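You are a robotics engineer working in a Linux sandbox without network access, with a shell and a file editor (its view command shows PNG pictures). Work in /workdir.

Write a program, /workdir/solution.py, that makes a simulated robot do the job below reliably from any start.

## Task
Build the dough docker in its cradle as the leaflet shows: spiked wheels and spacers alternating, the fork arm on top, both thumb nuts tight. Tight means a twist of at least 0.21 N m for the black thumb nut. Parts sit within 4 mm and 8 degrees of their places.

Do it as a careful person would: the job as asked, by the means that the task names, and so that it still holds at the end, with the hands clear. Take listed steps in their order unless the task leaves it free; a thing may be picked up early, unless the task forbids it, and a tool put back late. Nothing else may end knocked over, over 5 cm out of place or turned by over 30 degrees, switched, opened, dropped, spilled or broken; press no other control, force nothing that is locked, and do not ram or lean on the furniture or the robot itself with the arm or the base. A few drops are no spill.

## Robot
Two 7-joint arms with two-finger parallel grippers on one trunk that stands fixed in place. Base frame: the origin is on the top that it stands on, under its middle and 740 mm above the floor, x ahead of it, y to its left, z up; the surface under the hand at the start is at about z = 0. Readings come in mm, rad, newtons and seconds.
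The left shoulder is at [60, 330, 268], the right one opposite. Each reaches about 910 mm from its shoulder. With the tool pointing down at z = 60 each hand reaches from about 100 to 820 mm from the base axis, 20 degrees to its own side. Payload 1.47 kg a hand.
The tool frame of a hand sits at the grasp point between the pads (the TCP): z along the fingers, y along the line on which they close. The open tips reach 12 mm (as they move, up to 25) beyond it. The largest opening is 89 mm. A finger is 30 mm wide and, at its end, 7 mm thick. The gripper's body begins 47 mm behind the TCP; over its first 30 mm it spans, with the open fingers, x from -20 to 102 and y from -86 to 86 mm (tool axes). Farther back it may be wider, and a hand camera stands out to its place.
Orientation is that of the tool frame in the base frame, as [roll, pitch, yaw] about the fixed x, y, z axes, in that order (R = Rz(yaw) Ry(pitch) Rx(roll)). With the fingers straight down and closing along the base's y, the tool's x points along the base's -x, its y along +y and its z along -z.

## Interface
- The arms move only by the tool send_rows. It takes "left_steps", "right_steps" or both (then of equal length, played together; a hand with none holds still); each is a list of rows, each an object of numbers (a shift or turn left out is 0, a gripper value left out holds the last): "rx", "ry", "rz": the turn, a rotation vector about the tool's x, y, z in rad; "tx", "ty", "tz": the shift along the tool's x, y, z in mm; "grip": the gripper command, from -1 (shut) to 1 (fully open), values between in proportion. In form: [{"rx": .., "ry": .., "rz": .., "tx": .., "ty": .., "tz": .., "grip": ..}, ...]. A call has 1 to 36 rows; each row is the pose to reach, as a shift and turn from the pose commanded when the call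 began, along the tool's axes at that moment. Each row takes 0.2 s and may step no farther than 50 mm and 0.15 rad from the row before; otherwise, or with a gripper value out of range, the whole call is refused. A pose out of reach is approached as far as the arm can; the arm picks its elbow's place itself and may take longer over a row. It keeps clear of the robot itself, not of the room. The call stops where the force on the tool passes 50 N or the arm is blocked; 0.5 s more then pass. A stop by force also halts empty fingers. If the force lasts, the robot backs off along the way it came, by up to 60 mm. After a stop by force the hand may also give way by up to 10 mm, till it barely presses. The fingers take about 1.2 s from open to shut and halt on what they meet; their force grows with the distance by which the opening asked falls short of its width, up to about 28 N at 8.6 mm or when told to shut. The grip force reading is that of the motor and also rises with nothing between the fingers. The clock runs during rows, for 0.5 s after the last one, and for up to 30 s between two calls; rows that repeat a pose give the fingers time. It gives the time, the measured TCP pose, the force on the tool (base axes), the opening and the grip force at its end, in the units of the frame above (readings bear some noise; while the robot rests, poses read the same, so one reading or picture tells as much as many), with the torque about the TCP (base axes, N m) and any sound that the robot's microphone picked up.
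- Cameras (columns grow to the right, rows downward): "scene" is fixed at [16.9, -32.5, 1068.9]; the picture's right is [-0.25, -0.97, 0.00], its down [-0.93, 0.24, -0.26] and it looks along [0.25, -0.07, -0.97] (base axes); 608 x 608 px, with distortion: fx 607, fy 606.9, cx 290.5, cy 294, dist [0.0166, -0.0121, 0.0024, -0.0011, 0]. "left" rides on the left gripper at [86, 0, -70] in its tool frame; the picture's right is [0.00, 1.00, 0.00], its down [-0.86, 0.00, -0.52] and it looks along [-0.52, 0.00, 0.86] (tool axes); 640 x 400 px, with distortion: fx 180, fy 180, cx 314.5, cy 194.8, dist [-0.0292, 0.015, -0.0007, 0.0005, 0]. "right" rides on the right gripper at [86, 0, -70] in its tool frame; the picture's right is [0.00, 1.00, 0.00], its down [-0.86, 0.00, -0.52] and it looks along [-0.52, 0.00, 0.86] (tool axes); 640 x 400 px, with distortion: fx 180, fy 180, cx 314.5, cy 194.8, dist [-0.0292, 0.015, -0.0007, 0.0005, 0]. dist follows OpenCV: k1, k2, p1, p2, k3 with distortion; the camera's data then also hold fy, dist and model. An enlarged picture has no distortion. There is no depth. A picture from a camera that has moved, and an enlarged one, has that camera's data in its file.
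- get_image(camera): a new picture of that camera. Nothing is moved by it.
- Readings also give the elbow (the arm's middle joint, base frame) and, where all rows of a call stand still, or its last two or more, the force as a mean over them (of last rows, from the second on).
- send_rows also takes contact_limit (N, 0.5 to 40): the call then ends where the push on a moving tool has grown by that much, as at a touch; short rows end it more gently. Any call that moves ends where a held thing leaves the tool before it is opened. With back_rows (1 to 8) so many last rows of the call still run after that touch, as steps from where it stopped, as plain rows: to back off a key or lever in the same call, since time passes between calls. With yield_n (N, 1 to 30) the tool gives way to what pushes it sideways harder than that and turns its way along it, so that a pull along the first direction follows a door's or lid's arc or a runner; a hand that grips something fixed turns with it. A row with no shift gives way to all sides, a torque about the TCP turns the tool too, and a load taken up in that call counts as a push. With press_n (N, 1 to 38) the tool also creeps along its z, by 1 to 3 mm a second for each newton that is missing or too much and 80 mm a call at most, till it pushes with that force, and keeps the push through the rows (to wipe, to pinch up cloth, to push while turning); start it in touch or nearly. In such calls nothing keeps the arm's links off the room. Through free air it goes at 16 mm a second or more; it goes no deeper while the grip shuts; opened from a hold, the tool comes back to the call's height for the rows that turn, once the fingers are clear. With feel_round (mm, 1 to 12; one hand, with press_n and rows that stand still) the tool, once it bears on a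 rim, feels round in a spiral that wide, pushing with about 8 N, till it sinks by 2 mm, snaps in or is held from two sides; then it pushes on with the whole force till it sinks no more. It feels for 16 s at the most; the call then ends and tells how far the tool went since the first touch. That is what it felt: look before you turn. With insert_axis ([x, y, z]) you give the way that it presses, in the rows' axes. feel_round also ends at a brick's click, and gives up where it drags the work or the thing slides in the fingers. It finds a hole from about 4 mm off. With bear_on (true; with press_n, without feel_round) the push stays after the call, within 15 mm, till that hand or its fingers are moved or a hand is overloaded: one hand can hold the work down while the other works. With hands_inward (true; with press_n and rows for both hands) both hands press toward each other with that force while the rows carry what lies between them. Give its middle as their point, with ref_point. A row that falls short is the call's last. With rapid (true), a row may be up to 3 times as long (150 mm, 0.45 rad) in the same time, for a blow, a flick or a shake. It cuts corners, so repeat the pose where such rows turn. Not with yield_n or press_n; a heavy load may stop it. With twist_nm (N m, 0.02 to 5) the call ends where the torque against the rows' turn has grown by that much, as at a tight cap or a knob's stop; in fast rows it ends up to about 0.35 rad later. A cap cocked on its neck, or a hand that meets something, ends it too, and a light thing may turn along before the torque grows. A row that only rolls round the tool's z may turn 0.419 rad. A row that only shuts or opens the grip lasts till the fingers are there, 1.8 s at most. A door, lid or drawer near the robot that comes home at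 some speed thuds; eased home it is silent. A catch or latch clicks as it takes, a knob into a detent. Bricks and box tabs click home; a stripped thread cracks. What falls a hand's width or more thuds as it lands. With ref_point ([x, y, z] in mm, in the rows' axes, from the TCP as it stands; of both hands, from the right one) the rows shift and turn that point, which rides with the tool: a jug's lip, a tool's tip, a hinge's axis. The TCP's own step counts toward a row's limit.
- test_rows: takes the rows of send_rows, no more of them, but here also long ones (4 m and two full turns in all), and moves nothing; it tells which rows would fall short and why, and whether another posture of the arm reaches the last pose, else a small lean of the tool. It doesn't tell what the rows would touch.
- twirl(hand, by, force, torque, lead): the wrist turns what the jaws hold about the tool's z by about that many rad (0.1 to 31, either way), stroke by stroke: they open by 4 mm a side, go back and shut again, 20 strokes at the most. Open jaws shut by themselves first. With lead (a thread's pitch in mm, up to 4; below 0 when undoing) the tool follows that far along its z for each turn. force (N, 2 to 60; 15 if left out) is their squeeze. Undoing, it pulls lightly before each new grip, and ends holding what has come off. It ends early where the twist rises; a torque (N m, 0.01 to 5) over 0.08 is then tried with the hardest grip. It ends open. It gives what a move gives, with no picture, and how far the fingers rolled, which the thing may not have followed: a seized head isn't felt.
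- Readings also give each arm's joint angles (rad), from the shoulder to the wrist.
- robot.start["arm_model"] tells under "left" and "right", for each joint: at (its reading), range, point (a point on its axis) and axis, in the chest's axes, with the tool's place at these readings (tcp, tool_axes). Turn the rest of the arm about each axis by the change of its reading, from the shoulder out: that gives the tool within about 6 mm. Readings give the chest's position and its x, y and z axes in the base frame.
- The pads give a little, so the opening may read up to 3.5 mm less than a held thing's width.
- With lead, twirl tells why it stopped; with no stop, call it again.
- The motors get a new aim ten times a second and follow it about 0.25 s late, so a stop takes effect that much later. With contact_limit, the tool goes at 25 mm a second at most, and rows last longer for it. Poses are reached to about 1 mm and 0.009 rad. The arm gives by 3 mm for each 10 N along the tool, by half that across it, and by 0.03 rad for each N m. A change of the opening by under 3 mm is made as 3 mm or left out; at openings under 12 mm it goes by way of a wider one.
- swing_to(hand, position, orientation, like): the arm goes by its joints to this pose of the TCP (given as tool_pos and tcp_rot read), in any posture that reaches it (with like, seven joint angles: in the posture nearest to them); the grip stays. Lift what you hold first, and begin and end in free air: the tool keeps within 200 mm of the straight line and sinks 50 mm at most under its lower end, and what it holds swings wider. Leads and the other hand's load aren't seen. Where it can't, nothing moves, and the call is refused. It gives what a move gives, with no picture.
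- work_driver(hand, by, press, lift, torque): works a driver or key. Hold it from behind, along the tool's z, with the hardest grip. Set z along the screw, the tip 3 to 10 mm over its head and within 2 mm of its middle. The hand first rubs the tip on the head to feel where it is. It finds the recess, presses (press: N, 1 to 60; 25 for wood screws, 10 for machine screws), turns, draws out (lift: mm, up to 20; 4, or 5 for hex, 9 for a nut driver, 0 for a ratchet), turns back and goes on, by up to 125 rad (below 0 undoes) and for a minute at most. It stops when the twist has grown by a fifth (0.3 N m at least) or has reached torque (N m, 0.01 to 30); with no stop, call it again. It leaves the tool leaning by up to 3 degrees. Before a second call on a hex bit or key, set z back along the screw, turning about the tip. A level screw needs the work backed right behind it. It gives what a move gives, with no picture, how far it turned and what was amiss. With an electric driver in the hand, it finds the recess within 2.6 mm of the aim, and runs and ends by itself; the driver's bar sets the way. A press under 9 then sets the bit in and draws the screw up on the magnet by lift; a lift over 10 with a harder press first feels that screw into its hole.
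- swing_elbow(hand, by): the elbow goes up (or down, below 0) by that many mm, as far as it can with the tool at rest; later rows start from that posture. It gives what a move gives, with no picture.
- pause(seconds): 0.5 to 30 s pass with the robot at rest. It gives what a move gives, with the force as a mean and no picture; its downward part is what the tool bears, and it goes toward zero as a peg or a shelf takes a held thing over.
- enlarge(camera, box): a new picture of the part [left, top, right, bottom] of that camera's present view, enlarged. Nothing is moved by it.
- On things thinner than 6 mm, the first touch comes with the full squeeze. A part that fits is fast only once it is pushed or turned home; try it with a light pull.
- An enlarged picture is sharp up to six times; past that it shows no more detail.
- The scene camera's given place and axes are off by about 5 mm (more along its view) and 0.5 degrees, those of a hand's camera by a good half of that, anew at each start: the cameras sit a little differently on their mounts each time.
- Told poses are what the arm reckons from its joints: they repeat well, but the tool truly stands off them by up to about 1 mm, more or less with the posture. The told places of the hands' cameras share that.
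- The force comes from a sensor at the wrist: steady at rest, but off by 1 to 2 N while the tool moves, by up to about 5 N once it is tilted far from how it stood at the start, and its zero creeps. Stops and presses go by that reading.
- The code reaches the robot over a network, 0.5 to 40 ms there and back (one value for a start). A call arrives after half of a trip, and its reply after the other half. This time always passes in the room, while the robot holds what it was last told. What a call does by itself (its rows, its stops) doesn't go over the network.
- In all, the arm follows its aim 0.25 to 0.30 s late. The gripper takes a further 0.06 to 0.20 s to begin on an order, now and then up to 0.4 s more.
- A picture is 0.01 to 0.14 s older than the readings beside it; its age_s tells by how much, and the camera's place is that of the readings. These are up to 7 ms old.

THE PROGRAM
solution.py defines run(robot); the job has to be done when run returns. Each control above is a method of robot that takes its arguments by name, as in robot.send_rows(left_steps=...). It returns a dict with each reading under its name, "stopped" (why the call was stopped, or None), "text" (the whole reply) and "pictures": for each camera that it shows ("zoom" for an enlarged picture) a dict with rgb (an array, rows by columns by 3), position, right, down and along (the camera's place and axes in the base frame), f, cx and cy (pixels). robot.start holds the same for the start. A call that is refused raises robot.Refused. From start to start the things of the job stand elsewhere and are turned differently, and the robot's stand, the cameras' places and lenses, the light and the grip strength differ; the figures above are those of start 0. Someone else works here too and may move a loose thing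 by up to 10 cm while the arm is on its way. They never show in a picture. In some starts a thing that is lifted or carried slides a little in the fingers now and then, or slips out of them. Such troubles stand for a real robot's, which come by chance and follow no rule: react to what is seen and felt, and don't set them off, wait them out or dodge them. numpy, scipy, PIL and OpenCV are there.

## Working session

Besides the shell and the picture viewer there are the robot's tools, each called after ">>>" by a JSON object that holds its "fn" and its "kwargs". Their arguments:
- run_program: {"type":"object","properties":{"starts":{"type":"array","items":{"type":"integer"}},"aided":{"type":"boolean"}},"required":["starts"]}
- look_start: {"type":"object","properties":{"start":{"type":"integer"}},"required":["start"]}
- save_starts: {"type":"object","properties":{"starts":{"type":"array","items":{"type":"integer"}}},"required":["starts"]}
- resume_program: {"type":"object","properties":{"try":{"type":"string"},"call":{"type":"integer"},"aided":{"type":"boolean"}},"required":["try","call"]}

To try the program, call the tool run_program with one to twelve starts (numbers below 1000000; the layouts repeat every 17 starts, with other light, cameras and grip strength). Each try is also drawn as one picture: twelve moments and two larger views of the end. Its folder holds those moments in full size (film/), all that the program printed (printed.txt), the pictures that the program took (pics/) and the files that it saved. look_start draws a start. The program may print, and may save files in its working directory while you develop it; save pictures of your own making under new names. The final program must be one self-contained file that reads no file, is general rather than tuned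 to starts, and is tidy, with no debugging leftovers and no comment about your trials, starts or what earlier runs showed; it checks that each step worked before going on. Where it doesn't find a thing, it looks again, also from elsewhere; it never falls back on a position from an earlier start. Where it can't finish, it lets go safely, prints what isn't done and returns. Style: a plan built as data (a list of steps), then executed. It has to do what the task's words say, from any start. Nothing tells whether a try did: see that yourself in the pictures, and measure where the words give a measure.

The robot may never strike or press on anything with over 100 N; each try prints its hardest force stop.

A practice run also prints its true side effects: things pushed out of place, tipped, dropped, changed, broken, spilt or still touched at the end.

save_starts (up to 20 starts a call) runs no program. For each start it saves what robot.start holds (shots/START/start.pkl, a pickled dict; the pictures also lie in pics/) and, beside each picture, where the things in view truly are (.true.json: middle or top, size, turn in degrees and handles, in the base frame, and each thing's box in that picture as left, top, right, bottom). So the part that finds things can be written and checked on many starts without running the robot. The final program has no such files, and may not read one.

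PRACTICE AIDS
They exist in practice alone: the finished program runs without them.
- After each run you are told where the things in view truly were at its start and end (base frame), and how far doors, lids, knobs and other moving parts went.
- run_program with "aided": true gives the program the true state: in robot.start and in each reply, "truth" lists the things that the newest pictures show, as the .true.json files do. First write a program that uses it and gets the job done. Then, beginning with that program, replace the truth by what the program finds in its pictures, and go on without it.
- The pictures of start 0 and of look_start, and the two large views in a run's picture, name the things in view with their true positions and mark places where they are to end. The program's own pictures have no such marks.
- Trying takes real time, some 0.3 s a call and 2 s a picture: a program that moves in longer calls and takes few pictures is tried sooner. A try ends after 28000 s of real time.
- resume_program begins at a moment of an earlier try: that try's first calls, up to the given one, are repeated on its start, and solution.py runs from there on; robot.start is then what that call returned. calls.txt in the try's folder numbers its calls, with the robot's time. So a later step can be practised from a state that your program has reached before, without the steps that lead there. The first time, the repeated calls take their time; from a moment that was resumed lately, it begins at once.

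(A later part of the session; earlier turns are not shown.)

```bash
cd /workdir && cat src/f_arm.py src/g_pilot.py
```

```text
# ---------------------------------------------------------------- the arms

FULL_OPENING, EMPTY = 88.8, 2.5
FINGER_HALF_WIDTH = 15.0
ROOMY, TIGHT, SNUG = 5.0, 1.5, 0.4      # room to spare round the fingers
KEEP_OUT = 72.0     # the radius of a link, with the distance that the robot keeps from it
ELBOW_BENDS = (0.55, 3.08)      # from nearly stretched to where the forearm nears the shoulder
SWIVELS = (0.25, -0.25, 0.5, -0.5, 0.8, -0.8)


def tip_reach(opening):
    """How far the finger tips stand beyond the TCP; they swing on links 55 mm long."""
    return math.sqrt(55.0 ** 2 - (opening / 2 - 8.9) ** 2) - 30.0


def hand_solids(opening, spare=0.0):
    """The gripper in the tool frame. `spare` widens the fingers, and the rest by three times as much."""
    tip, inner, wide = tip_reach(opening), opening / 2, 3 * spare
    solids = [box((-24 - wide, 24 + wide), (-52 - wide, 52 + wide), (-100, -47 + wide))]
    for side in (1, -1):
        for half_width, thickness, z in ((FINGER_HALF_WIDTH, 7, (-38, 0)), (10, 13, (-45, -15)),
                                         (16, 17, (-75, -38)), (10, 42 + spare, (-95, -48))):
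            solids.append(box((-half_width - spare, half_width + spare),
                              (side * inner, side * (inner + thickness + spare)), tip + np.array(z)))
    return solids


@functools.lru_cache(None)
def hand_cloud(opening, spare=TIGHT):
    """Points on the gripper, its camera and its flange, with some room to spare."""
    behind = [box((-45, 45), (-60, 60), (-200, -100)), box((-65, -25), (-26, 26), (-128, -70)),
              box((25, 80), (-15, 15), (-140, -85)), box((62, 103), (-28, 28), (-110, -61))]
    return np.vstack([solid.skin(6) for solid in hand_solids(opening, spare)]
                     + [Solid(solid.frame, solid.half + 2 * spare).skin(8) for solid in behind])


def wrap_wrist(joints):
    return np.r_[joints[:4], wrap(joints[4:])]


class Kinematics:
    """One arm's chain of joints, from the robot's own arm model."""

    def __init__(self, model, chest):
        self.rest = np.array(model["at"])
        self.limits = np.array(model["range"])
        self.limits[3] = ELBOW_BENDS
        self.points = np.array(model["point"]) + chest
        self.axes = unit(np.array(model["axis"]))
        self.tool = pose(np.array(model["tcp"]) + chest, turn_of(np.array(model["tool_axes"]).T))
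        self.shoulder = self.points[0]

    def forward(self, joints):
        """The tool's pose, and a point on each joint's axis with that axis."""
        chain, points, axes = np.eye(4), [], []
        for point, axis, angle in zip(self.points, self.axes, joints - self.rest):
            points.append(apply(chain, point))
            axes.append(chain[:3, :3] @ axis)
            link = pose(turn=axis * angle)
            link[:3, 3] = point - link[:3, :3] @ point
            chain = chain @ link
        return chain @ self.tool, np.array(points), np.array(axes)

    def steer(self, joints, target, free=1.0):
        """The posture for a tool pose that takes the least turning of the free joints, or None."""
        for _ in range(15):
            tool, points, axes = self.forward(joints)
            spin = cv2.Rodrigues(target[:3, :3] @ tool[:3, :3].T)[0].ravel()
            error = np.r_[(target[:3, 3] - tool[:3, 3]) / 300, spin]
            if np.abs(error).max() < 5e-4:
                return joints
            jacobian = np.vstack([np.cross(axes, tool[:3, 3] - points).T / 300, axes.T]) * free
            step = free * (jacobian.T @ np.linalg.solve(jacobian @ jacobian.T + 1e-5 * np.eye(6), error))
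            joints = joints + step * min(1.0, 0.5 / np.abs(step).max())
        return None

    def postures(self, target):
        """Postures for a tool pose: with the elbow up, then with it swung ever farther to either side."""
        reach = target[:3, 3] - 247 * target[:3, 2] - self.shoulder
        if np.linalg.norm(reach) > 730:
            return
        plain = np.array([math.atan2(reach[1], reach[0]) * np.sign(self.axes[0, 2]), 0, 0, 2.0, 0, 1.2, 0])
        tool, _, axes = self.forward(plain)
        plain[6] = yaw_of(inverse(tool) @ target) * np.sign(axes[6] @ tool[:3, 2])
        plain = self.steer(plain, target, free=np.arange(7) != 2)
        if plain is None:
            return
        yield wrap_wrist(plain)
        wrist = self.forward(plain)[1][5] - self.shoulder
        axis = unit(np.array([math.hypot(*wrist[:2]), 0, wrist[2]]))
        for swivel in SWIVELS:
            upper_arm = Rotation.from_rotvec(swivel * axis) * Rotation.from_rotvec((0, plain[1], 0))
            angles = upper_arm.as_euler("ZYZ")
            if abs(angles[2]) > math.pi / 2:
                angles = wrap(angles * (1, -1, 1) + (math.pi, 0, math.pi))
            joints = self.steer(np.r_[plain[0] + angles[0], angles[1:], plain[3:]], target, free=(0.2,) * 3 + (1,) * 4)
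            if joints is not None:
                yield wrap_wrist(joints)

    def leeway(self, joints):
        """How far a posture is from the joints' ends and from a straight wrist."""
        if joints is None:
            return -math.inf
        return min(*(joints - self.limits[:, 0]), *(self.limits[:, 1] - joints), abs(joints[5]) + 0.1)

    def trace(self, joints, start, end, slack):
        """The posture after a straight move, or None if the move would leave the arm no leeway."""
        slack = min(slack, self.leeway(joints) - 0.005)
        for target in between(start, end, 35):
            joints, before = self.steer(joints, target), joints
            if self.leeway(joints) < slack or np.abs(joints - before).max() > 0.45:
                return None
        return joints

    def spine(self, joints):
        """The shoulder, the elbow, the wrist and the flange."""
        tool, points, _ = self.forward(joints)
        return np.array([points[1], points[3], points[5], apply(tool, (0, 0, -200))])


class Arm:
    """One arm with its gripper and its camera."""

    def __init__(self, robot, readings, name):
        self.robot, self.readings, self.name = robot, readings, name
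        self.kinematics = Kinematics(robot.start["arm_model"][name], np.array(robot.start["chest position"]))
        self.lens = robot.start["pictures"][name]
        self.mount = inverse(self.tool) @ camera_frame(self.lens)
        self.mend = np.eye(4)       # the camera's true pose in its told frame
        self.aim = self.tool        # the pose last commanded
        self.load = None            # the thing held, posed in the tool frame
        self.way_out = UP           # the direction in which the hand came down
        self.parking = self.folded(0.7)

    def folded(self, bearing):
        """A drawn-in posture, turned outward by an angle."""
        outward = np.sign(self.kinematics.shoulder[1] * self.kinematics.axes[0, 2])
        return np.array([bearing * outward, -0.85, 0.0, 2.25, 0.0, 1.74, 0.0])

    def read(self, what):
        return np.array(self.readings[f"{self.name}_{what}"], float)

    @property
    def tool(self):
        return pose(self.read("tool_pos"), Rotation.from_euler("xyz", self.read("tcp_rot")).as_rotvec())

    @property
    def joints(self):
        return self.read("joint angles")

    @property
    def roll(self):
        """How far the last joint is turned from its middle, about the tool's z."""
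        tool, _, axes = self.kinematics.forward(self.joints)
        return self.joints[6] * np.sign(axes[6] @ tool[:3, 2])

    @property
    def opening(self):
        return float(np.clip(self.read("grip_width"), 0, FULL_OPENING))

    @property
    def cloud(self):
        """Points on the hand and on what it holds, in the tool frame."""
        return np.vstack([hand_cloud(round(self.opening)), *([self.load.hull] if self.load else [])])

    @property
    def parked(self):
        return np.abs(self.joints - self.parking).max() < 0.3

    def housing(self, joints):
        """The room that the robot keeps free round the shoulder's motor, which stands out to the inner side."""
        _, points, axes = self.kinematics.forward(joints)
        side = axes[1] * np.sign(axes[0, 2])
        upper_arm = axes[2] * np.sign(axes[2] @ (points[3] - points[1]))
        return [rod(points[1] - KEEP_OUT * side, points[1] + 146 * side, KEEP_OUT),
                rod(points[1] + 75 * side, points[1] + 75 * side + 150 * upper_arm, KEEP_OUT)]

    def solids(self, joints):
        """The room that the robot keeps free round the arm in a posture."""
        spine, tool = self.kinematics.spine(joints), self.kinematics.forward(joints)[0]
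        return [*(rod(start, end, KEEP_OUT) for start, end in zip(spine, spine[1:])), *self.housing(joints),
                box((-85, 128), (-108, 108), (-200, 45)).at(tool)]

    def call(self, control, aim=None, **arguments):
        """Works a control that moves the arm, takes in the readings, and tells why it stopped, if it did."""
        try:
            reply = getattr(self.robot, control)(**arguments)
        except self.robot.Refused as refusal:
            raise NoWay(f"the {self.name} arm refused: {refusal}") from refusal
        self.readings.update(reply)
        self.aim = self.tool
        if self.load and self.opening < max(self.load.width - 8, EMPTY):
            load, self.load = self.load, None
            if self.opening > EMPTY:
                self.load = Thing(load.shape, load.frame, self.opening)
            raise Trouble(f"the {load.shape.name} slipped {'in' if self.load else 'out of'} the fingers")
        if aim is not None and not reply["stopped"]:
            if (np.linalg.norm(twist_between(aim, self.aim), axis=1) > (5, 0.04)).any():
                raise Trouble(f"the {self.name} hand fell short of its aim")
            self.aim = aim
        return reply["stopped"]

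    def send(self, rows, aim, **options):
        return self.call("send_rows", aim, **{f"{self.name}_steps": rows}, **options)

    def can_reach(self, target):
        return self.kinematics.trace(self.joints, self.aim, target, 0.04) is not None

    def line(self, target, pace=25.0, **options):
        """Moves straight to a pose, by about `pace` mm a row; tells why it stopped early, if it did."""
        if not self.can_reach(target):
            raise NoWay(f"the {self.name} arm cannot follow a straight line there")
        count = min(len(between(self.aim, target, pace)), 36)
        twist = twist_between(self.aim, target).ravel()
        rows = [dict(zip(("tx", "ty", "tz", "rx", "ry", "rz"), (twist * (row + 1) / count).tolist()))
                for row in range(count)]
        if level_distance(np.abs(target[:3, 3]), np.abs(self.kinematics.shoulder)) < 270:
            verdict = self.robot.test_rows(**{f"{self.name}_steps": rows})["text"]
            if "short" in verdict:
                raise NoWay(verdict)
        start, way = self.aim, target[:3, 3] - self.aim[:3, 3]
        stopped = self.send(rows, target, **options)
        if stopped:
            share = (self.tool[:3, 3] - start[:3, 3]) @ way / max(way @ way, 1e-6)
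            self.aim = start @ pose(*twist.reshape(2, 3) * share)
        return stopped

    def glide(self, target):
        """Moves straight through what should be free air, ready to stop at a touch."""
        if self.line(target, 10.0, contact_limit=7.0):
            raise Trouble(f"the {self.name} hand met something on its way")

    def swing(self, joints, target=None):
        target = self.kinematics.forward(joints)[0] if target is None else target
        orientation = Rotation.from_matrix(target[:3, :3]).as_euler("xyz")
        stopped = self.call("swing_to", target, hand=self.name, position=target[:3, 3].tolist(),
                            orientation=orientation.tolist(), like=joints.tolist())
        if stopped:
            raise Trouble(f"the {self.name} arm was stopped: {stopped}")

    def open_to(self, opening):
        self.load = None
        if abs(opening - self.opening) > 2:
            self.send([{"grip": float(np.clip(2 * opening / FULL_OPENING - 1, -1, 1))}], self.aim)

    def wide_view(self, tool):
        """What the camera would take in with the tool at that pose."""
        view = View(self.lens, screens=[solid.at(tool) for solid in hand_solids(self.opening)])
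        view.frame = tool @ self.mount @ self.mend
        return view

    def look(self, points):
        """An enlarged picture that holds the given points."""
        wide = self.wide_view(self.tool)
        pixels = wide.project(points)
        low = np.clip(np.floor(pixels.min(0)), 0, wide.size - 16)
        high = np.clip(np.ceil(pixels.max(0)), low + 16, wide.size)
        reply = self.robot.enlarge(camera=self.name, box=[int(edge) for edge in (*low, *high)])
        return View(reply["pictures"]["zoom"], self.mend, wide.screens)


# ---------------------------------------------------------------- what stands where

class Bench:
    """The things found so far, and what stands fixed around them."""

    def __init__(self, start, arms):
        self.arms = arms
        self.board = None
        self.things = []
        self.built = []         # what is joined to the frame, posed in the frame's axes
        self.holders = []
        scene_camera = box((-35, 35), (-35, 35), (-60, 5)).at(camera_frame(start["pictures"]["scene"]))
        self.rig = [cylinder(60, (0, 1100)), scene_camera]
        for arm in arms:
            x, y, height = arm.kinematics.shoulder
            self.rig += [cylinder(84.5, (0, 105), pose((x, y, 0))), cylinder(KEEP_OUT, (0, height), pose((x, y, 0)))]

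    def all_of(self, shape):
        return [thing for thing in self.things if thing.shape is shape]

    def the(self, shape):
        if not self.all_of(shape):
            raise Trouble(f"the {shape.name} is not to be seen")
        return self.all_of(shape)[0]

    def missing(self, shape):
        held = [arm.load for arm in self.arms if arm.load]
        return shape.count - sum(thing.shape is shape for thing in self.things + self.built + held)

    def add(self, thing):
        self.things.append(thing)
        shape = thing.shape
        if abs(shape.foot(thing.frame) - shape.floors[0]) < 3:
            self.holders += [solid.at(thing.frame) for solid in shape.holder]

    def solids(self, *spared):
        """The room taken by the robot's stand and by all things but the spared ones."""
        joined = [Thing(part.shape, frame.frame @ part.frame) for frame in self.all_of(FRAME) for part in self.built]
        return self.rig + [solid for thing in self.things + joined if thing not in spared for solid in thing.solids]

    def screens(self, *spared):
        """What may stand between a camera and a thing."""
        return [LEAFLET.at(self.board)] + self.solids(*spared)

    def obstacles(self, *spared):
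        return [solid.at(self.board) for solid in BOARD.solids + BOARD.holder] + self.holders + self.solids(*spared)


# ---------------------------------------------------------------- getting about

CRUISE = 228.0      # the hand travels above this, clear of the finished docker
JAW_PLAY = {ROOMY: 12.0, TIGHT: 12.0, SNUG: 5.0}    # how much wider than a part the jaws open
ELBOW_ROOM = 65.0


@dataclass
class Route:
    """A way down to a goal: straight from the top, then plumb for the last `rise` mm."""
    joints: np.ndarray
    top: np.ndarray
    goal: np.ndarray
    way_out: np.ndarray
    rise: float
    load: Thing
    opening: float


class Pilot:
    """Moves the arms about without touching anything; one works while the other is parked."""

    def __init__(self, bench):
        self.bench, self.arms = bench, bench.arms

    def other(self, arm):
        return next(other for other in self.arms if other is not arm)

    def obstacles(self, arm, *spared):
        other = self.other(arm)
        return self.bench.obstacles(*spared) + other.solids(other.parking)

    @staticmethod
    def elbow_room(arm, joints, obstacles):
        """How far the middle lines of the forearm and the wrist keep from the obstacles."""
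        elbow, wrist, flange = arm.kinematics.spine(joints)[1:]
        points = np.vstack([np.linspace(elbow, wrist, 9), np.linspace(wrist, flange, 3)])
        return min(solid.distance(points).min() for solid in obstacles)

    def is_roomy(self, arm, joints, obstacles):
        hand = apply(arm.kinematics.forward(joints)[0], arm.cloud[::5])
        return self.elbow_room(arm, joints, obstacles) > ELBOW_ROOM and is_clear(hand, arm.housing(joints))

    def choose_parking(self):
        """Turns each arm's parking posture as far outward as the room allows."""
        obstacles = self.bench.obstacles()
        for arm, bearing in itertools.product(self.arms, np.arange(0.0, 0.75, 0.1)):
            joints = arm.folded(bearing)
            hand = apply(arm.kinematics.forward(joints)[0], hand_cloud(FULL_OPENING))
            if bearing == 0 or is_clear(hand, obstacles, 25) and self.elbow_room(arm, joints, obstacles) > 90:
                arm.parking = joints

    def postures(self, arm, tool, obstacles):
        for joints in arm.kinematics.postures(tool):
            if arm.kinematics.leeway(joints) > 0.12 and self.is_roomy(arm, joints, obstacles):
                yield joints

    def descent(self, arm, stops, obstacles):
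        """The posture at the first stop that leaves the most leeway on the way through the others, or None."""
        kinematics, best, best_leeway = arm.kinematics, None, 0.0
        for start in self.postures(arm, stops[0], obstacles):
            joints, leeway = start, kinematics.leeway(start)
            for here, there in zip(stops, stops[1:]):
                joints = None if joints is None else kinematics.trace(joints, here, there, 0.08)
                leeway = min(leeway, kinematics.leeway(joints))
            if leeway > best_leeway + 0.04 and self.is_roomy(arm, joints, obstacles):
                best, best_leeway = start, leeway
            if best_leeway > 0.35:
                break
        return best

    def route(self, arm, goal, load, spare, rise=25.0, spared=()):
        """A route on which the hand, open or shut on a load, gets to a pose and away again, or None."""
        obstacles = [solid for solid in self.obstacles(arm, *spared)
                     if solid.frame[2, 3] > CRUISE or solid.distance(goal[:3, 3]) < 300 or solid.half.max() > 150]
        opening = load.width + JAW_PLAY[spare]
        hand = np.vstack([hand_cloud(width, spare) for width in (load.width, opening)])
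        near = shifted(goal, rise * UP)
        if not all(is_clear(apply(tool, hand), obstacles) for tool in between(near, goal, 12)[::-1]):
            return None
        climb, cloud = max(CRUISE - apply(near, hand)[:, 2].min(), 30), np.vstack([hand, load.hull])
        for way_out in (UP, -goal[:3, 2])[:1 if goal[2, 2] < -0.99 else 2]:
            top = shifted(near, way_out * climb / way_out[2])
            joints = self.descent(arm, (top, near, goal), obstacles)
            if joints is not None and all(is_clear(apply(tool, cloud), obstacles) for tool in between(near, top, 20)):
                return Route(joints, top, goal, way_out, rise, load, opening)
        return None

    def swing_clear(self, arm, start, end):
        other = self.other(arm)
        obstacles = self.bench.obstacles() + other.solids(other.joints)
        hand, cloud = hand_cloud(round(arm.opening))[::5], arm.cloud[::3]
        least = min(ELBOW_ROOM, self.elbow_room(arm, start, obstacles)) - 3
        for joints in np.linspace(start, end, 3 + int(np.abs(end - start).max() / 0.12))[1:-1]:
            tool = arm.kinematics.forward(joints)[0]
            if not (apply(tool, hand)[:, 2].min() > CRUISE - 30 and is_clear(apply(tool, cloud), obstacles, 4)
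                    and self.elbow_room(arm, joints, obstacles) > least):
                return False
        return True

    def swing(self, arm, joints, target=None):
        """Swings an arm to a posture, directly or by way of higher ones."""
        def raised(posture):
            return posture - (0, 0.3, 0, 0, 0, -0.3, 0)

        ends = arm.joints, joints
        drawn_in = [np.r_[posture[0], arm.parking[1:6], posture[6]] for posture in ends]
        for stops in ([], [raised(np.mean(ends, axis=0))], [*map(raised, ends)], drawn_in, [arm.parking]):
            way = [arm.joints, *stops, joints]
            if all(self.swing_clear(arm, start, end) for start, end in zip(way, way[1:])):
                with contextlib.suppress(NoWay):
                    for stop in stops:
                        arm.swing(stop)
                    arm.swing(joints, target)
                    return
        raise NoWay(f"the {arm.name} arm has no clear way there")

    def climb(self, arm, ways, most, move):
        """Moves the hand toward cruising height by the first of the ways that the arm can follow."""
        height = CRUISE - apply(arm.aim, hand_cloud(round(arm.opening)))[:, 2].min()
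        if height < 8:
            return
        for way in ways:
            with contextlib.suppress(NoWay):
                if move(shifted(arm.aim, way * min(height, most) / way[2])):
                    raise Trouble(f"the {arm.name} hand is held back")
                return
        raise NoWay(f"the {arm.name} hand has no way up")

    def rise(self, arm):
        """Takes the hand up to cruising height: plumb at first, then the way it came down."""
        inward = unit((arm.kinematics.shoulder - arm.aim[:3, 3]) * (1, 1, 0))
        ways = [UP, *(UP + 0.4 * inward @ upright(0, k * math.pi / 2)[:3, :3] for k in (0, 2, 1, 3))]
        self.climb(arm, ways, 25.0, arm.glide)
        self.climb(arm, [arm.way_out, *ways], math.inf, arm.line)
        arm.way_out = UP

    def park(self, arm):
        if not arm.parked:
            self.rise(arm)
            self.swing(arm, arm.parking)

    def travel(self, arm, joints, target, way_out=UP):
        self.park(self.other(arm))
        self.rise(arm)
        self.swing(arm, joints, target)
        arm.way_out = way_out

    def go_and_see(self, points, screens, arms, eyes=(), heading=None, height=255.0):
        """Takes a camera to where it sees the points well, from another side than the given eyes do.
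        Returns its arm, or None if there is no such place."""
        middle = points.mean(0)
        points = points[::max(len(points) // 60, 1)]
        screens = [solid for solid in screens if solid.distance(middle) < 350]
        options = []
        for arm, bearing, (ahead, aside) in itertools.product(
                arms, np.arange(12) * math.pi / 6 + (heading or 0.0),
                ((110, 0), (40, 0), (170, 0), (90, 110), (90, -110), (230, 0))):
            tool = tool_pose(apply(upright(middle * (1, 1, 0), bearing), (86 - ahead, aside, height)), bearing)
            distance = level_distance(tool[:3, 3], arm.kinematics.shoulder)
            if not 165 < distance < 690 or tool[0, 3] < 100:
                continue
            view = arm.wide_view(tool).behind(screens)
            likeness = max((unit(eye - middle) @ unit(view.eye - middle) for eye in eyes), default=0.0)
            turn = abs(wrap(bearing - (heading_of(arm.tool) if heading is None else heading)))
            options.append((10 * (1 - view.shows(points).mean()) + 20 * max(likeness - 0.84, 0)
                            + np.linalg.norm(view.eye - middle) / 60 + distance / 400 + arm.parked
                            + 3 * bool(arm.load) + turn * (0.15 if heading is None else 2), arm, tool))
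        for _, arm, tool in sorted(options, key=lambda option: option[0]):
            obstacles = self.obstacles(arm)
            if is_clear(apply(tool, arm.cloud), obstacles, 15):
                for joints in self.postures(arm, tool, obstacles):
                    with contextlib.suppress(NoWay):
                        self.travel(arm, joints, tool)
                        return arm
        return None
```

```bash
cd /workdir && cat src/h_scout.py src/j_plan.py
```

```text
# ---------------------------------------------------------------- finding things

KINDS = (CRADLE, FRAME, WHEEL, SPACER, FORK, NUT)
TILE = grid(np.linspace(-150, 150, 5), np.linspace(-160, 160, 5), [0])


class Scout:
    """Finds the things with the hands' cameras and keeps the bench's knowledge of them fresh."""

    def __init__(self, robot, bench, pilot):
        self.robot, self.bench, self.pilot = robot, bench, pilot
        self.surveyed = False

    def look(self, arm, thing, points=None, margin=16.0):
        """A view of a thing from where the hand is, framing all of it or just some points."""
        points = thing.hull if points is None else points
        around = points[::5, None] + margin * compass(np.arange(4) * math.pi / 2)
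        return arm.look(around.reshape(-1, 3)).behind(self.bench.screens(thing))

    def views_of(self, thing):
        """Goes to see a thing from two sides, as far as that can be done."""
        views, arms = [], self.bench.arms
        for _ in range(2):
            arm = self.pilot.go_and_see(thing.hull, self.bench.screens(thing), arms, [view.eye for view in views])
            if arm:
                views.append(self.look(arm, thing))
                arms = [arm]
        return views

    def tiles(self, middles):
        """Goes to see the area round each point; returns the arm, its view and the area for each."""
        tiles = []
        for middle in middles:
            area = apply(upright((*middle[:2], BOARD_TOP), yaw_of(self.bench.board)), TILE)
            arm = self.pilot.go_and_see(area, self.bench.screens(), self.bench.arms, height=290.0)
            if arm:
                tiles.append((arm, arm.look(area), area))
        return tiles

    def sweep(self, rows=(-110, 90), columns=(-375, -125, 125, 375)):
        """Tiles over the whole board and the top around it."""
        middles = [(x, y, 0) for index, y in enumerate(columns) for x in rows[::(-1) ** index]]
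        return self.tiles(apply(self.bench.board, middles))

    def hints(self, shape, sightings, flat_only):
        """Poses at which a shape seems to lie among the spots seen, the likeliest first."""
        found = []
        for spot, view in sightings:
            if self.is_vacant(spot):
                score, frame = recognise(shape, spot, [view], flat_only=flat_only)
                if score > (SURE if flat_only else HINT):
                    found.append(((score - HINT) * view.shows(apply(frame, shape.hull)).mean() ** 2, frame))
        say('hints', shape.name, flat_only, [(round(s, 2), f[:3, 3].round().tolist()) for s, f in sorted(found, key=lambda e: -e[0])][:14])
        return [frame for _, frame in sorted(found, key=lambda entry: -entry[0])]

    def sightings(self, shape, tiles):
        views = [(view.behind(self.bench.screens()), area) for _, view, area in tiles]
        return [(spot, view) for view, area in views for spot in spots(shape, view, area)]

    def is_vacant(self, frame):
        return is_clear(frame[None, :3, 3], self.bench.solids(), 2)

    def examine(self, shape, guess):
        """Looks at a likely place from two sides; returns the support and the pose that the shape has there."""
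        views = self.views_of(Thing(shape, guess))
        score, frame = recognise(shape, guess, views, radius=12) if views else (0.0, guess)
        say('EXAMINE', shape.name, round(score, 2), frame[:3, 3], 'yaw %.1f tilt %.1f' % (math.degrees(yaw_of(frame)), math.degrees(tilt_of(frame))))
        return score, frame

    def note(self, shape, score, frame):
        if score > SURE and self.is_vacant(frame) and self.bench.missing(shape) > 0:
            self.bench.add(Thing(shape, frame))

    def find(self, shape, tiles):
        """Examines the places where the tiles seem to show a shape, until none of its kind is missing.
        A doubtful find counts only if no better one turns up."""
        tried, doubtful, sightings = [], [], self.sightings(shape, tiles)
        weights = ((1,), (5 * (shape.size > 100),))
        for flat_only in (True, False):
            for guess in self.hints(shape, sightings, flat_only):
                is_new = all(np.linalg.norm(twist_between(other, guess) * weights) > 12 for other in tried)
                if is_new and self.is_vacant(guess):
                    tried.append(guess)
                    score, frame = self.examine(shape, guess)
                    if score > CLEAR or score > SURE and tilt_of(frame) < 0.05 and abs(shape.gap(frame)) < 4:
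                        self.note(shape, score, frame)
                    else:
                        doubtful.append((score, frame))
                if self.bench.missing(shape) <= 0:
                    return
        for score, frame in sorted(doubtful, key=lambda entry: -entry[0]):
            self.note(shape, score, frame)

    def search(self, *rounds):
        """Looks for whatever is missing: in the given rounds of tiles, then all over from two sets of viewpoints."""
        for take_tiles in (*rounds, lambda: self.sweep((-210, -10, 170), (-480, -240, 0, 240, 480)), self.sweep):
            wanted = [shape for shape in KINDS if self.bench.missing(shape) > 0]
            if wanted:
                tiles = take_tiles()
                for shape in wanted:
                    self.find(shape, tiles)

    def search_near(self, place):
        self.search(lambda: self.tiles([place]), self.sweep)

    def calibrate(self, arm, guess):
        """Works out how the hand's camera truly sits, from six views of the cradle; returns the cradle's pose."""
        cradle, views, fits = Thing(CRADLE, guess), [], []
        for index in range(6):
            if self.pilot.go_and_see(cradle.hull, self.bench.rig, [arm], [view.eye for view in views[-1:]],
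                                     heading=index * math.pi / 3, height=(255.0, 330.0)[index % 2]):
                views.append(self.look(arm, cradle))
        for turn in (0, math.pi):
            copies = [copy.copy(view) for view in views]
            level = upright((*guess[:2, 3], BOARD_TOP - CRADLE.foot(np.eye(4))), yaw_of(guess) + turn)
            frame, mend = fit(CRADLE, level, copies, LYING * (1, 1, 0, 1, 1, 1), 8.0, CAMERA_PLAY)
            fits.append((support(CRADLE, frame, copies), frame, mend))
        score, frame, mend = max(fits, key=lambda entry: entry[0])
        say('CALIBRATE', arm.name, [round(f[0], 2) for f in fits], frame[:3, 3], 'tilt %.2f' % math.degrees(tilt_of(frame)), mend[:3, 3], np.degrees(turn_of(mend)))
        if score < SURE + 0.1:
            raise Trouble(f"the {arm.name} camera's views of the cradle do not agree")
        arm.mend = arm.mend @ mend
        return frame

    def level(self):
        """Corrects the cameras' heights, so that the things that lie flat rest on their floors."""
        gaps = [thing.shape.gap(upright(thing.position)) for thing in self.bench.things if tilt_of(thing.frame) < 0.05]
        gap = float(np.median(gaps + [0.0]))
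        say('LEVEL', gap, np.array(gaps))
        for item in self.bench.things + self.bench.holders:
            item.frame = shifted(item.frame, -gap * UP)
        for arm in self.bench.arms:
            arm.mend = inverse(arm.mount) @ pose((0, 0, gap)) @ arm.mount @ arm.mend

    def survey(self):
        """Finds the board, tunes both cameras and finds all the things."""
        bench = self.bench
        bench.things, bench.holders = [], []
        for arm in bench.arms:
            arm.mend = np.eye(4)
        pictures = [self.robot.get_image(camera=camera)["pictures"][camera] for camera in ("scene", "left", "right")]
        bench.board = board_pose([View(picture) for picture in pictures])
        if bench.board is None:
            raise Trouble("the board is not to be seen")
        self.pilot.choose_parking()
        tiles = self.sweep()
        guesses = self.hints(CRADLE, self.sightings(CRADLE, tiles), flat_only=False)
        if not guesses:
            raise Trouble("the cradle is not to be seen")
        for arm in sorted(bench.arms, key=lambda arm: arm.parked):
            guesses[0] = self.calibrate(arm, guesses[0])
        bench.add(Thing(CRADLE, guesses[0]))
        for arm, view, _ in tiles:
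            view.frame = view.frame @ arm.mend
        bench.board = fit(BOARD, bench.board, [view.behind(bench.rig) for _, view, _ in tiles], BOARD_PLAY, 25)[0]
        say('BOARD', bench.board[:3, 3], math.degrees(yaw_of(bench.board)))
        self.search(lambda: tiles)
        self.level()
        self.surveyed = True

    def follow(self, thing, views):
        """Refines a thing's pose from fresh views, and forgets the thing if it is no longer there."""
        score, frame = best_match(thing.shape, [thing.frame], level_shifts(6), views, SETTLED)
        say('follow', thing.shape.name, round(score, 2), frame[:3, 3], 'by', frame[:3, 3] - thing.position, np.degrees(twist_between(thing.frame, frame)[1]))
        if score < SURE - 0.08:
            self.bench.things.remove(thing)
            raise Trouble(f"the {thing.shape.name} is no longer where it was")
        thing.frame = frame


# ---------------------------------------------------------------- the job

def make_plan():
    """The leaflet's steps in their order."""
    plan = [Step("frame in the cradle", FRAME, CRADLE, SEAT, POCKET_DEPTH)]
    height = COLLAR_TOP
    for index in range(WHEEL.count + SPACER.count):
        shape = (WHEEL, SPACER)[index % 2]
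        half = -shape.foot(np.eye(4))
        plan.append(Step(f"{shape.name} {index // 2 + 1} on the axle", shape, FRAME,
                         AXLE @ pose((0, 0, height + half)), STUD_TOP))
        height += 2 * half
    plan.append(Step("fork arm on the studs", FORK, FRAME, (AXLE + POST) / 2 @ pose((0, 0, SHOULDER + 3)), STUD_TOP))
    for name, column in (("axle", AXLE), ("post", POST)):
        plan.append(Step(f"thumb nut tight on the {name}", NUT, FRAME, column @ pose((0, 0, SHOULDER + 15)),
                         STUD_TOP, thread=5.4))
    return plan


def run(robot):
    readings = dict(robot.start)
    bench = Bench(robot.start, [Arm(robot, readings, name) for name in ("right", "left")])
    pilot = Pilot(bench)
    fitter = Fitter(bench, pilot, Scout(robot, bench, pilot))
    plan = make_plan()
    while plan and fitter.accomplish(plan[0]):
        plan.pop(0)
    fitter.withdraw()
    print("Not done: " + "; ".join(step.words for step in plan) + "." if plan else "The dough docker is built.")
```

```bash
cd /workdir && cat src/i_fitter.py
```

```text
# ---------------------------------------------------------------- handling the parts

ATTEMPTS = 12
TIGHTENING = 0.3        # N m, comfortably over the 0.21 asked for
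THREAD_PITCH = 1.0
STROKE = 2.5            # how far the wrist turns a nut in one go
LEANS = np.radians(np.arange(-180, 180, 15))
STEEPEST = -0.55        # the tool's z points at least this much downward in a grasp
LAYING_LEANS = (-0.7, 0.85)
PAD_SHIFTS = grid(sorted(np.arange(-12, 12.1, 1.5), key=abs), [0], np.arange(8, -0.6, -0.5))
# Where a part is tried on its guide, along the tool's x and y; it is sighted anew for each row.
# The camera looks along x, so that is the less certain way.
TAPS = (((-0.4, 0), (-0.4, 0), (0.5, 0), (-1.3, 0)),
        ((0, 0), (-0.4, 0.8), (-0.4, -0.8), (1.3, 0), (-2.1, 0)),
        ((-0.4, 0), (0.7, 0.9), (-1.3, -0.9), (0.7, -0.9), (-1.3, 0.9), (2.2, 0), (-3.0, 0), (0, 1.7), (0, -1.7)))


@dataclass(eq=False)
class Step:
    """One part to be fitted."""
    words: str
    shape: Shape
    host: Shape
    seat: np.ndarray        # the part's final pose in the host's axes
    guide_top: float        # the height, on the host, of the pocket's rim or of the stud's tip
    thread: float = 0.0     # how far above its seat it comes to rest before it is screwed down

    @property
    def entry(self):
        """The height above the seat at which the part hangs just clear of its guide."""
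        return self.guide_top + 12 - self.shape.foot(self.seat)

    def release(self, grasp):
        """The height above the seat at which the stud would come too near the gripper's body."""
        return max(self.guide_top - 40 - (self.seat @ grasp)[2, 3], 0.0)

    def at(self, host, seat, height):
        return host.frame @ pose((0, 0, height)) @ seat


def grasp_pose(shape, turn, bite, lean):
    """The tool's pose on a part, in the part's axes."""
    return upright(0, turn) @ shape.grip @ pose(turn=(0, lean, 0)) @ pose((0, 0, bite - tip_reach(shape.width)))


def righted(thing):
    """The same pose of a part with its better side up: square on its floor if it lies flat, and else,
    if the part is round, with its y axis level."""
    shape, frame = thing.shape, thing.frame
    if shape.reversible and frame[2, 2] < 0:
        frame = frame @ pose(turn=(math.pi, 0, 0))
    flat = upright(thing.position, yaw_of(frame))
    if tilt_of(frame) < 0.04 and abs(shape.gap(flat)) < 3:
        return shifted(flat, -shape.gap(flat) * UP)
    return frame if shape.period else frame @ upright(0, math.atan2(frame[2, 1], frame[2, 0]))


class Fitter:
    """Picks the parts up and fits them."""

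    def __init__(self, bench, pilot, scout):
        self.bench, self.pilot, self.scout = bench, pilot, scout
        self.failed = []        # tool poses at which a pick came to nothing
        self.taken_from = None  # where the part in the hand lay
        self.offered = None     # the arm that has held this step's part over its guide, and the seat

    # ---- planning

    def awkwardness(self, arm, tool):
        """Low where the last joint stands near its middle."""
        inward = arm.kinematics.shoulder - tool[:3, 3]
        return abs(wrap(heading_of(tool) - math.atan2(inward[1], inward[0])))

    def way_in(self, arm, step, load):
        """For a load in the hand: the seat, the route to it and a posture from which to sight it, or None."""
        host, grasp = self.bench.the(step.host), inverse(load.frame)
        release = step.release(grasp)

        def cost(seat):
            beside_post = abs(abs(heading_of(seat @ grasp)) - 2.3)
            return beside_post + 0.3 * self.awkwardness(arm, host.frame @ seat @ grasp)

        for seat in sorted((step.seat @ upright(0, turn) for turn in step.shape.turns), key=cost):
            route = self.pilot.route(arm, step.at(host, seat, release) @ grasp, load, TIGHT, step.entry - release)
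            for aside in (0.55, -0.55) if route else ():
                lookout = shifted(route.top, 85 * compass(heading_of(route.top) + aside))
                joints = arm.kinematics.trace(route.joints, route.top, lookout, 0.08)
                if joints is not None and is_clear(apply(lookout, arm.cloud), self.pilot.obstacles(arm), 8):
                    return seat, route, lookout, joints
        return None

    def way_to(self, arm, thing, grasps, spare):
        """The route to the first of the grasps, each a tool pose on the thing and a width, that can be taken."""
        for grasp, width in grasps:
            goal = thing.frame @ grasp
            if goal[2, 2] < STEEPEST and all(np.linalg.norm(twist_between(other, goal) * ((1,), (30,))) > 6
                                             for other in self.failed):
                route = self.pilot.route(arm, goal, Thing(thing.shape, inverse(grasp), width), spare, spared=[thing])
                if route:
                    return route
        return None

    def square_grasps(self, arm, thing, style):
        """The grasps from which a part can be fitted, the handiest first."""
        grasps = [(grasp_pose(thing.shape, turn, *style), thing.width) for turn in thing.shape.turns]
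        return sorted(grasps, key=lambda grasp: self.awkwardness(arm, thing.frame @ grasp[0]))

    def tips_fit(self, thing, width, spare, tool, shifts):
        """For which shifts of the tool the fingers' ends, open or shut to a width, keep clear of all but a thing."""
        tips = np.vstack([hand_cloud(width + play, spare) for play in (0, JAW_PLAY[spare])])
        points = apply(tool, tips[tips[:, 2] > tip_reach(width) - 14] + shifts[:, None])
        near = [solid for solid in self.bench.obstacles(thing) if solid.distance(thing.position) < 70]
        return np.all([solid.distance(points).min(1) > 0.35 for solid in near], axis=0)

    def leaning_grasps(self, arm, thing, spare):
        """Grasps across a part's usual width, first those from which it can best be laid down flat."""
        shape, options = thing.shape, []
        offsets, _, bites = PAD_SHIFTS.T
        line = np.linspace(-4, 4, 9)[:, None]       # where the pads can meet the part, along its z
        for turn, lean in itertools.product(shape.turns, LEANS):
            grasp = grasp_pose(shape, turn, 0.0, lean)
            tool = thing.frame @ grasp
            if tool[2, 2] < STEEPEST and abs(tool[2, 1]) < 0.5:
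                depths = np.minimum(bites + line * math.cos(lean),
                                    FINGER_HALF_WIDTH - np.abs(offsets - line * math.sin(lean)))
                depths = np.clip(depths, 0, 8).mean(0) * self.tips_fit(thing, shape.width, spare, tool, PAD_SHIFTS)
                left_over = abs(lean - np.clip(lean, *LAYING_LEANS))
                if depths.max() > 1:
                    cost = (10 * left_over + abs(lean) + 3 * abs(tool[2, 1]) + 3 / depths.max()
                            + 0.2 * self.awkwardness(arm, tool))
                    options.append((cost, grasp @ pose(PAD_SHIFTS[depths.argmax()]), shape.width))
        return [option[1:] for option in sorted(options, key=lambda option: option[0])]

    def rough_grasps(self, arm, thing, spare):
        """Grasps on whatever stands free of a hemmed-in part, first those that take much of it in a narrow grip."""
        options = []
        for heading, lean in itertools.product(np.arange(24) * math.pi / 12, np.radians((-30, -15, 0, 15, 30, 45))):
            tool = tool_pose(thing.position, heading, lean)
            x, y, z = apply(inverse(tool), thing.hull).T
            for bite in range(-9, 4, 2):
                for offset in np.unique(PAD_SHIFTS[:, 0]):
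                    taken = y[(np.abs(x - offset) < FINGER_HALF_WIDTH + 1) & (z < bite + 1)]
                    if len(taken) > 0.1 * len(y):
                        width = math.ceil(np.ptp(taken))
                        shift = np.array([[offset, (taken.max() + taken.min()) / 2, bite - tip_reach(width)]])
                        options.append((width ** 2 / len(taken), tool, shift, width))
        for _, tool, shift, width in sorted(options, key=lambda option: option[0]):
            if self.tips_fit(thing, width, spare, tool, shift)[0]:
                yield inverse(thing.frame) @ tool @ pose(shift[0]), width

    def way_down(self, arm, load, taker):
        """A route on which to lay a load on a free spot of the board within the taker's easy reach, or None."""
        bench, shape = self.bench, load.shape
        if shape is FRAME:      # it stays upright only on its own stand
            return self.pilot.route(arm, self.taken_from @ inverse(load.frame), load, TIGHT)
        spots = apply(bench.board, grid(np.arange(-120, 121, 20), np.arange(-400, 401, 20), [0]))
        crowd = bench.holders + bench.solids()
        room = np.min([solid.distance(spots + height * UP) for solid in crowd for height in (5, 60, 120)], axis=0)
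        for hand in (arm, taker):
            distance = np.linalg.norm((spots - hand.kinematics.shoulder)[:, :2], axis=1)
            room[(distance < 270) | (distance > 610)] = 0
        costs = np.linalg.norm(spots - arm.tool[:3, 3], axis=1) / 5 - np.minimum(room - shape.size, 55)
        axis = load.frame[:3, 2]
        lean = np.clip(math.atan2(axis[0], -axis[2]), *LAYING_LEANS)
        cloud = np.vstack([hand_cloud(round(load.width)), load.hull])
        for index in [index for index in np.argsort(costs) if room[index] > shape.size + 15][:40]:
            tools = [tool_pose(spots[index], heading, lean) for heading in np.arange(12) * math.pi / 6]
            for tool in sorted(tools, key=lambda tool: self.awkwardness(arm, tool)):
                tool = shifted(tool, spots[index] - (tool @ load.frame)[:3, 3])
                tool = shifted(tool, (BOARD_TOP + 1 - apply(tool, cloud)[:, 2].min()) * UP)
                route = self.pilot.route(arm, tool, load, TIGHT)
                if route:
                    return route
        return None

    # ---- moving

    def settle(self, arm, goal, short=3.0):
        """Goes gently down to a goal; a touch a little short of it is good enough."""
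        if arm.line(goal, 2.5, contact_limit=5.0) and np.linalg.norm(goal[:3, 3] - arm.tool[:3, 3]) > short:
            raise Trouble(f"the {arm.name} hand met something on its way down")

    def pick(self, arm, thing, route):
        shape, grasp, width = thing.shape, inverse(route.load.frame), route.load.width
        say('PICK', arm.name, shape.name, thing.position, 'heading %.0f tilt %.0f' % (math.degrees(heading_of(route.goal)), 180 - math.degrees(tilt_of(route.goal))), inverse(grasp)[:3, 3], width)
        self.failed.append(route.goal)
        self.pilot.travel(arm, route.joints, route.top, route.way_out)
        arm.open_to(route.opening)
        views = [self.scout.look(arm, thing)]
        self.scout.follow(thing, views)
        arm.glide(shifted(thing.frame @ grasp, route.rise * UP + 20 * route.way_out))
        views.append(self.scout.look(arm, thing))
        self.scout.follow(thing, views)
        goal = thing.frame @ grasp
        arm.glide(shifted(goal, route.rise * UP))
        self.bench.things.remove(thing)
        self.settle(arm, goal)
        arm.send([{"grip": -1.0}], arm.aim)
        shut, usual = arm.opening, width == shape.width
        if not (width - 3 if usual else EMPTY) < shut < width + 3:
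            arm.open_to(route.opening)
            raise Trouble(f"the fingers shut to {shut:.0f} mm, which is not the {shape.name}")
        arm.load = Thing(shape, inverse(arm.tool) @ thing.frame, width if usual else shut)
        self.taken_from = thing.frame
        self.pilot.rise(arm)
        self.failed.pop()

    def lay_down(self, arm, taker):
        """Lays what the hand holds on a free spot; returns how it should now lie."""
        load = arm.load
        route = self.way_down(arm, load, taker)
        if route is None:
            raise Trouble(f"there is no free spot for the {load.shape.name}")
        say('LAY', (route.goal @ load.frame)[:3, 3], 'tilt %.0f' % math.degrees(tilt_of(route.goal @ load.frame)))
        self.pilot.travel(arm, route.joints, route.top, route.way_out)
        arm.glide(shifted(route.goal, route.rise * UP))
        self.settle(arm, route.goal, short=15.0)
        arm.open_to(route.opening)
        return arm.tool @ load.frame

    def restage(self, arm, taker):
        """Lays what the hand holds down and looks how it came to lie."""
        shape, self.offered = arm.load.shape, None
        guess = self.lay_down(arm, taker)
        self.scout.note(shape, *self.scout.examine(shape, guess))
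        self.scout.search_near(guess[:3, 3])

    def fetch(self, step):
        """Gets a part squarely into a hand that can fit it, first moving the part if it lies awkwardly."""
        shape = step.shape
        for _ in range(5):
            arms = sorted(self.bench.arms, key=lambda arm: arm.parked)
            takers = [(arm, style) for style in shape.styles for arm in arms
                      if self.way_in(arm, step, Thing(shape, inverse(grasp_pose(shape, 0.0, *style))))]
            if not takers:
                raise Trouble(f"neither hand can reach the {shape.name}'s place")
            self.bench.the(shape)
            host = self.bench.the(step.host)
            parts = sorted(self.bench.all_of(shape), key=lambda part: level_distance(part.position, host.position))
            for part in parts:
                part.frame = righted(part)
            for spare, part, (arm, style) in itertools.product((ROOMY, TIGHT), parts, takers):
                route = self.way_to(arm, part, self.square_grasps(arm, part, style), spare)
                if route:
                    self.pick(arm, part, route)
                    return arm
            self.move_aside(parts, takers[0][0])
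        raise Trouble(f"the {shape.name} will not lie so that it can be taken")

    def move_aside(self, parts, taker):
        """Moves one of the parts to a free spot, taking it in whatever way it can be taken."""
        ways = ((self.leaning_grasps, TIGHT), (self.leaning_grasps, SNUG), (self.rough_grasps, SNUG))
        for (grasps, spare), part in itertools.product(ways, parts):
            for arm in sorted(self.bench.arms, key=lambda arm: level_distance(arm.kinematics.shoulder, part.position)):
                route = part.shape is not FRAME and self.way_to(arm, part, grasps(arm, part, spare), spare)
                if route:
                    self.pick(arm, part, route)
                    self.restage(arm, taker)
                    return
        self.failed.clear()
        self.bench.things = [thing for thing in self.bench.things if thing not in parts]
        raise Trouble(f"neither hand can get hold of the {parts[0].shape.name}")

    def sight(self, arm, host, views):
        """Measures anew where the host stands and how the part sits in the fingers."""
        load, tool = arm.load, arm.tool
        held = Thing(load.shape, tool @ load.frame)
        underside = held.hull[held.hull[:, 2] < held.hull[:, 2].min() + 12]
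        guides = host.hull[np.linalg.norm((host.hull - underside.mean(0)) * (1, 1, 2), axis=1) < 95]
        view = self.scout.look(arm, host, np.vstack([underside, guides]), 6.0)
        self.scout.follow(host, views + [view.behind(held.solids)])
        score, frame = settle_on(load.shape, held.frame, view)
        if score < CLEAR:
            pad = pose((0, 0, tip_reach(load.shape.width) - 5))
            pitches = np.linspace(-0.3, 0.3, 2 * math.ceil(load.shape.size / 8) + 1)
            guesses = [tool @ pad @ pose(turn=(0, pitch, 0)) @ inverse(pad) @ load.frame for pitch in pitches]
            slides = grid(np.arange(-9, 9.1, 1.5), [0], np.arange(-9, 9.1, 1.5)) @ tool[:3, :3].T
            slid = settle_on(load.shape, best_match(load.shape, guesses, slides, [view], HELD, 8)[1], view)
            if slid[0] > score + 0.04:
                score, frame = slid
        say('held', round(score, 2), (inverse(tool) @ frame)[:3, 3], 'by', (inverse(tool) @ frame - load.frame)[:3, 3], np.degrees(tool[:3, :3].T @ turn_of(frame @ inverse(held.frame))))
        if score < HINT:
            raise Trouble(f"the {load.shape.name} cannot be made out in the fingers")
        load.frame = inverse(tool) @ frame

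    def insert(self, arm, step):
        """Lowers the part in the hand onto its guide and lets go."""
        host, load = self.bench.the(step.host), arm.load
        way = self.way_in(arm, step, load)
        if way is None:
            raise Trouble(f"the {step.shape.name} cannot be fitted the way it is held")
        seat, route, lookout, joints = way

        def tool_at(height):
            return step.at(host, seat, height) @ inverse(load.frame)

        self.pilot.travel(arm, joints, lookout)
        views = [self.scout.look(arm, host).behind(Thing(load.shape, arm.tool @ load.frame).solids)]
        self.scout.follow(host, views)
        arm.line(route.top)
        arm.way_out, self.offered = route.way_out, (arm, seat)
        for offsets in TAPS:
            arm.glide(tool_at(step.entry + 3))
            self.sight(arm, host, views)
            release, height = step.release(inverse(load.frame)), step.entry - 8
            for offset in offsets:
                arm.glide(tool_at(height + 4) @ pose((*offset, 0)))
                arm.line(tool_at(release or step.thread - 2.5) @ pose((*offset, 0)), 2.0, contact_limit=4.0)
                height = (inverse(host.frame @ seat) @ arm.tool @ load.frame)[2, 3]
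                say('height', round(height, 2), 'of', round(release, 1), step.thread, offset, 'at', (inverse(arm.tool) @ step.at(host, seat, height) - load.frame)[:2, 3] * -1)
                if height < release + step.thread + 2.5:
                    arm.open_to(route.opening)
                    return
        raise Trouble(f"the {step.shape.name} does not go onto its place")

    def return_to(self, arm, step):
        """Brings the open hand back over a nut that sits on its stud."""
        host = self.bench.the(step.host)
        nut = Thing(step.shape, step.at(host, step.seat, step.thread))
        route = self.way_to(arm, nut, self.square_grasps(arm, nut, step.shape.styles[0]), TIGHT)
        if route is None:
            raise NoWay(f"the {arm.name} hand cannot get back to the nut")
        self.pilot.travel(arm, route.joints, route.top)
        arm.open_to(route.opening)
        self.scout.follow(host, [self.scout.look(arm, host)])

    def tighten(self, arm, step):
        """Screws a nut down until the wrist feels the tightening torque. The hand is wound back first,
        so that its strokes keep to the middle of the wrist's range and leave the elbow at rest."""
        host, height = self.bench.the(step.host), step.thread
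        for _ in range(8):
            turn, back = heading_of(inverse(host.frame) @ arm.tool), arm.roll + STROKE / 2
            for share in (0.5, 1.0) if abs(back) > 1.5 else (1.0,):
                grasp = grasp_pose(step.shape, turn + share * back, *step.shape.styles[0])
                arm.glide(step.at(host, step.seat, height + 4) @ grasp)
            self.settle(arm, step.at(host, step.seat, height) @ grasp)
            stopped = arm.call("twirl", hand=arm.name, by=6 * STROKE, force=15, torque=TIGHTENING, lead=THREAD_PITCH)
            if stopped and "torque" in stopped:
                return
            if stopped:
                raise Trouble(f"turning the nut was stopped: {stopped}")
            height = max(height - THREAD_PITCH * arm.readings["fingers rolled"] / (2 * math.pi), 0.0)
        raise Trouble("the nut turns without getting tight")

    def check(self, arm, step, seat):
        """Sees that the part sits on its seat, and books it as built."""
        bench, shape, host = self.bench, step.shape, self.bench.the(step.host)
        self.pilot.rise(arm)
        for take_views in (lambda: [self.scout.look(arm, host, Thing(shape, host.frame @ seat).hull, 25.0)],
                           lambda: self.scout.views_of(host)):
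            views = take_views()
            guesses = [host.frame @ seat @ upright(0, turn) for turn in (0, -0.17, 0.17)]
            shifts = np.arange(-3, step.entry, 1.5)[:, None] * host.frame[:3, 2]
            score, frame = best_match(shape, guesses, shifts, [view.behind(host.solids) for view in views], LYING)
            error = inverse(host.frame @ seat) @ frame
            say('CHECK', step.words, round(score, 2), error[:3, 3], np.degrees(turn_of(error)))
            if score > HINT and math.hypot(*error[:2, 3]) < 3 and -5 < error[2, 3] < 3 and tilt_of(error) < 0.1:
                if shape is FRAME:
                    bench.things.remove(host)
                    bench.things.append(Thing(FRAME, frame))
                    bench.built.append(Thing(CRADLE, inverse(frame) @ host.frame))
                else:
                    bench.built.append(Thing(shape, seat))
                return
        if score > SURE and shape in (FRAME, FORK):     # these can be taken off again
            bench.things.append(Thing(shape, frame))
        raise Trouble(f"the {shape.name} is not on its seat")

    def perform(self, step):
        """Fits a part, unless one has left the hand over the guide and lies nowhere else, and checks it."""
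        holder = next((arm for arm in self.bench.arms if arm.load), None)
        if holder or not self.offered or self.bench.missing(step.shape) <= 0:
            self.offered = None
            self.insert(holder or self.fetch(step), step)
        elif step.thread:
            self.return_to(self.offered[0], step)
        arm, seat = self.offered
        if step.thread:
            self.tighten(arm, step)
        self.check(arm, step, seat)

    def take_stock(self):
        """Takes the hand up and finds what is missing; if nothing is, what the hand holds is laid down to be
        taken afresh."""
        arm = min(self.bench.arms, key=lambda arm: arm.parked)
        self.pilot.rise(arm)
        if not self.scout.surveyed:
            self.scout.survey()
        elif any(self.bench.missing(shape) > 0 for shape in KINDS):
            self.scout.search_near(arm.tool[:3, 3])
        elif arm.load and arm.load.shape is not FRAME:
            self.restage(arm, arm)

    def accomplish(self, step):
        """Tries a step until it is done or the attempts are used up; tells whether it is done."""
        self.offered, self.failed = None, []
        for attempt in range(ATTEMPTS):
            try:
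                if attempt or not self.scout.surveyed:
                    self.take_stock()
                self.perform(step)
                return True
            except Trouble as trouble:
                print(f"Trouble with the {step.words}: {trouble}.")
        return False

    def withdraw(self):
        """Leaves the hands empty and clear of the work."""
        for arm in sorted(self.bench.arms, key=lambda arm: arm.parked) if self.scout.surveyed else ():
            try:
                if arm.load:
                    self.lay_down(arm, arm)
                self.pilot.park(arm)
            except Trouble as trouble:
                print(f"Trouble in withdrawing: {trouble}.")
```

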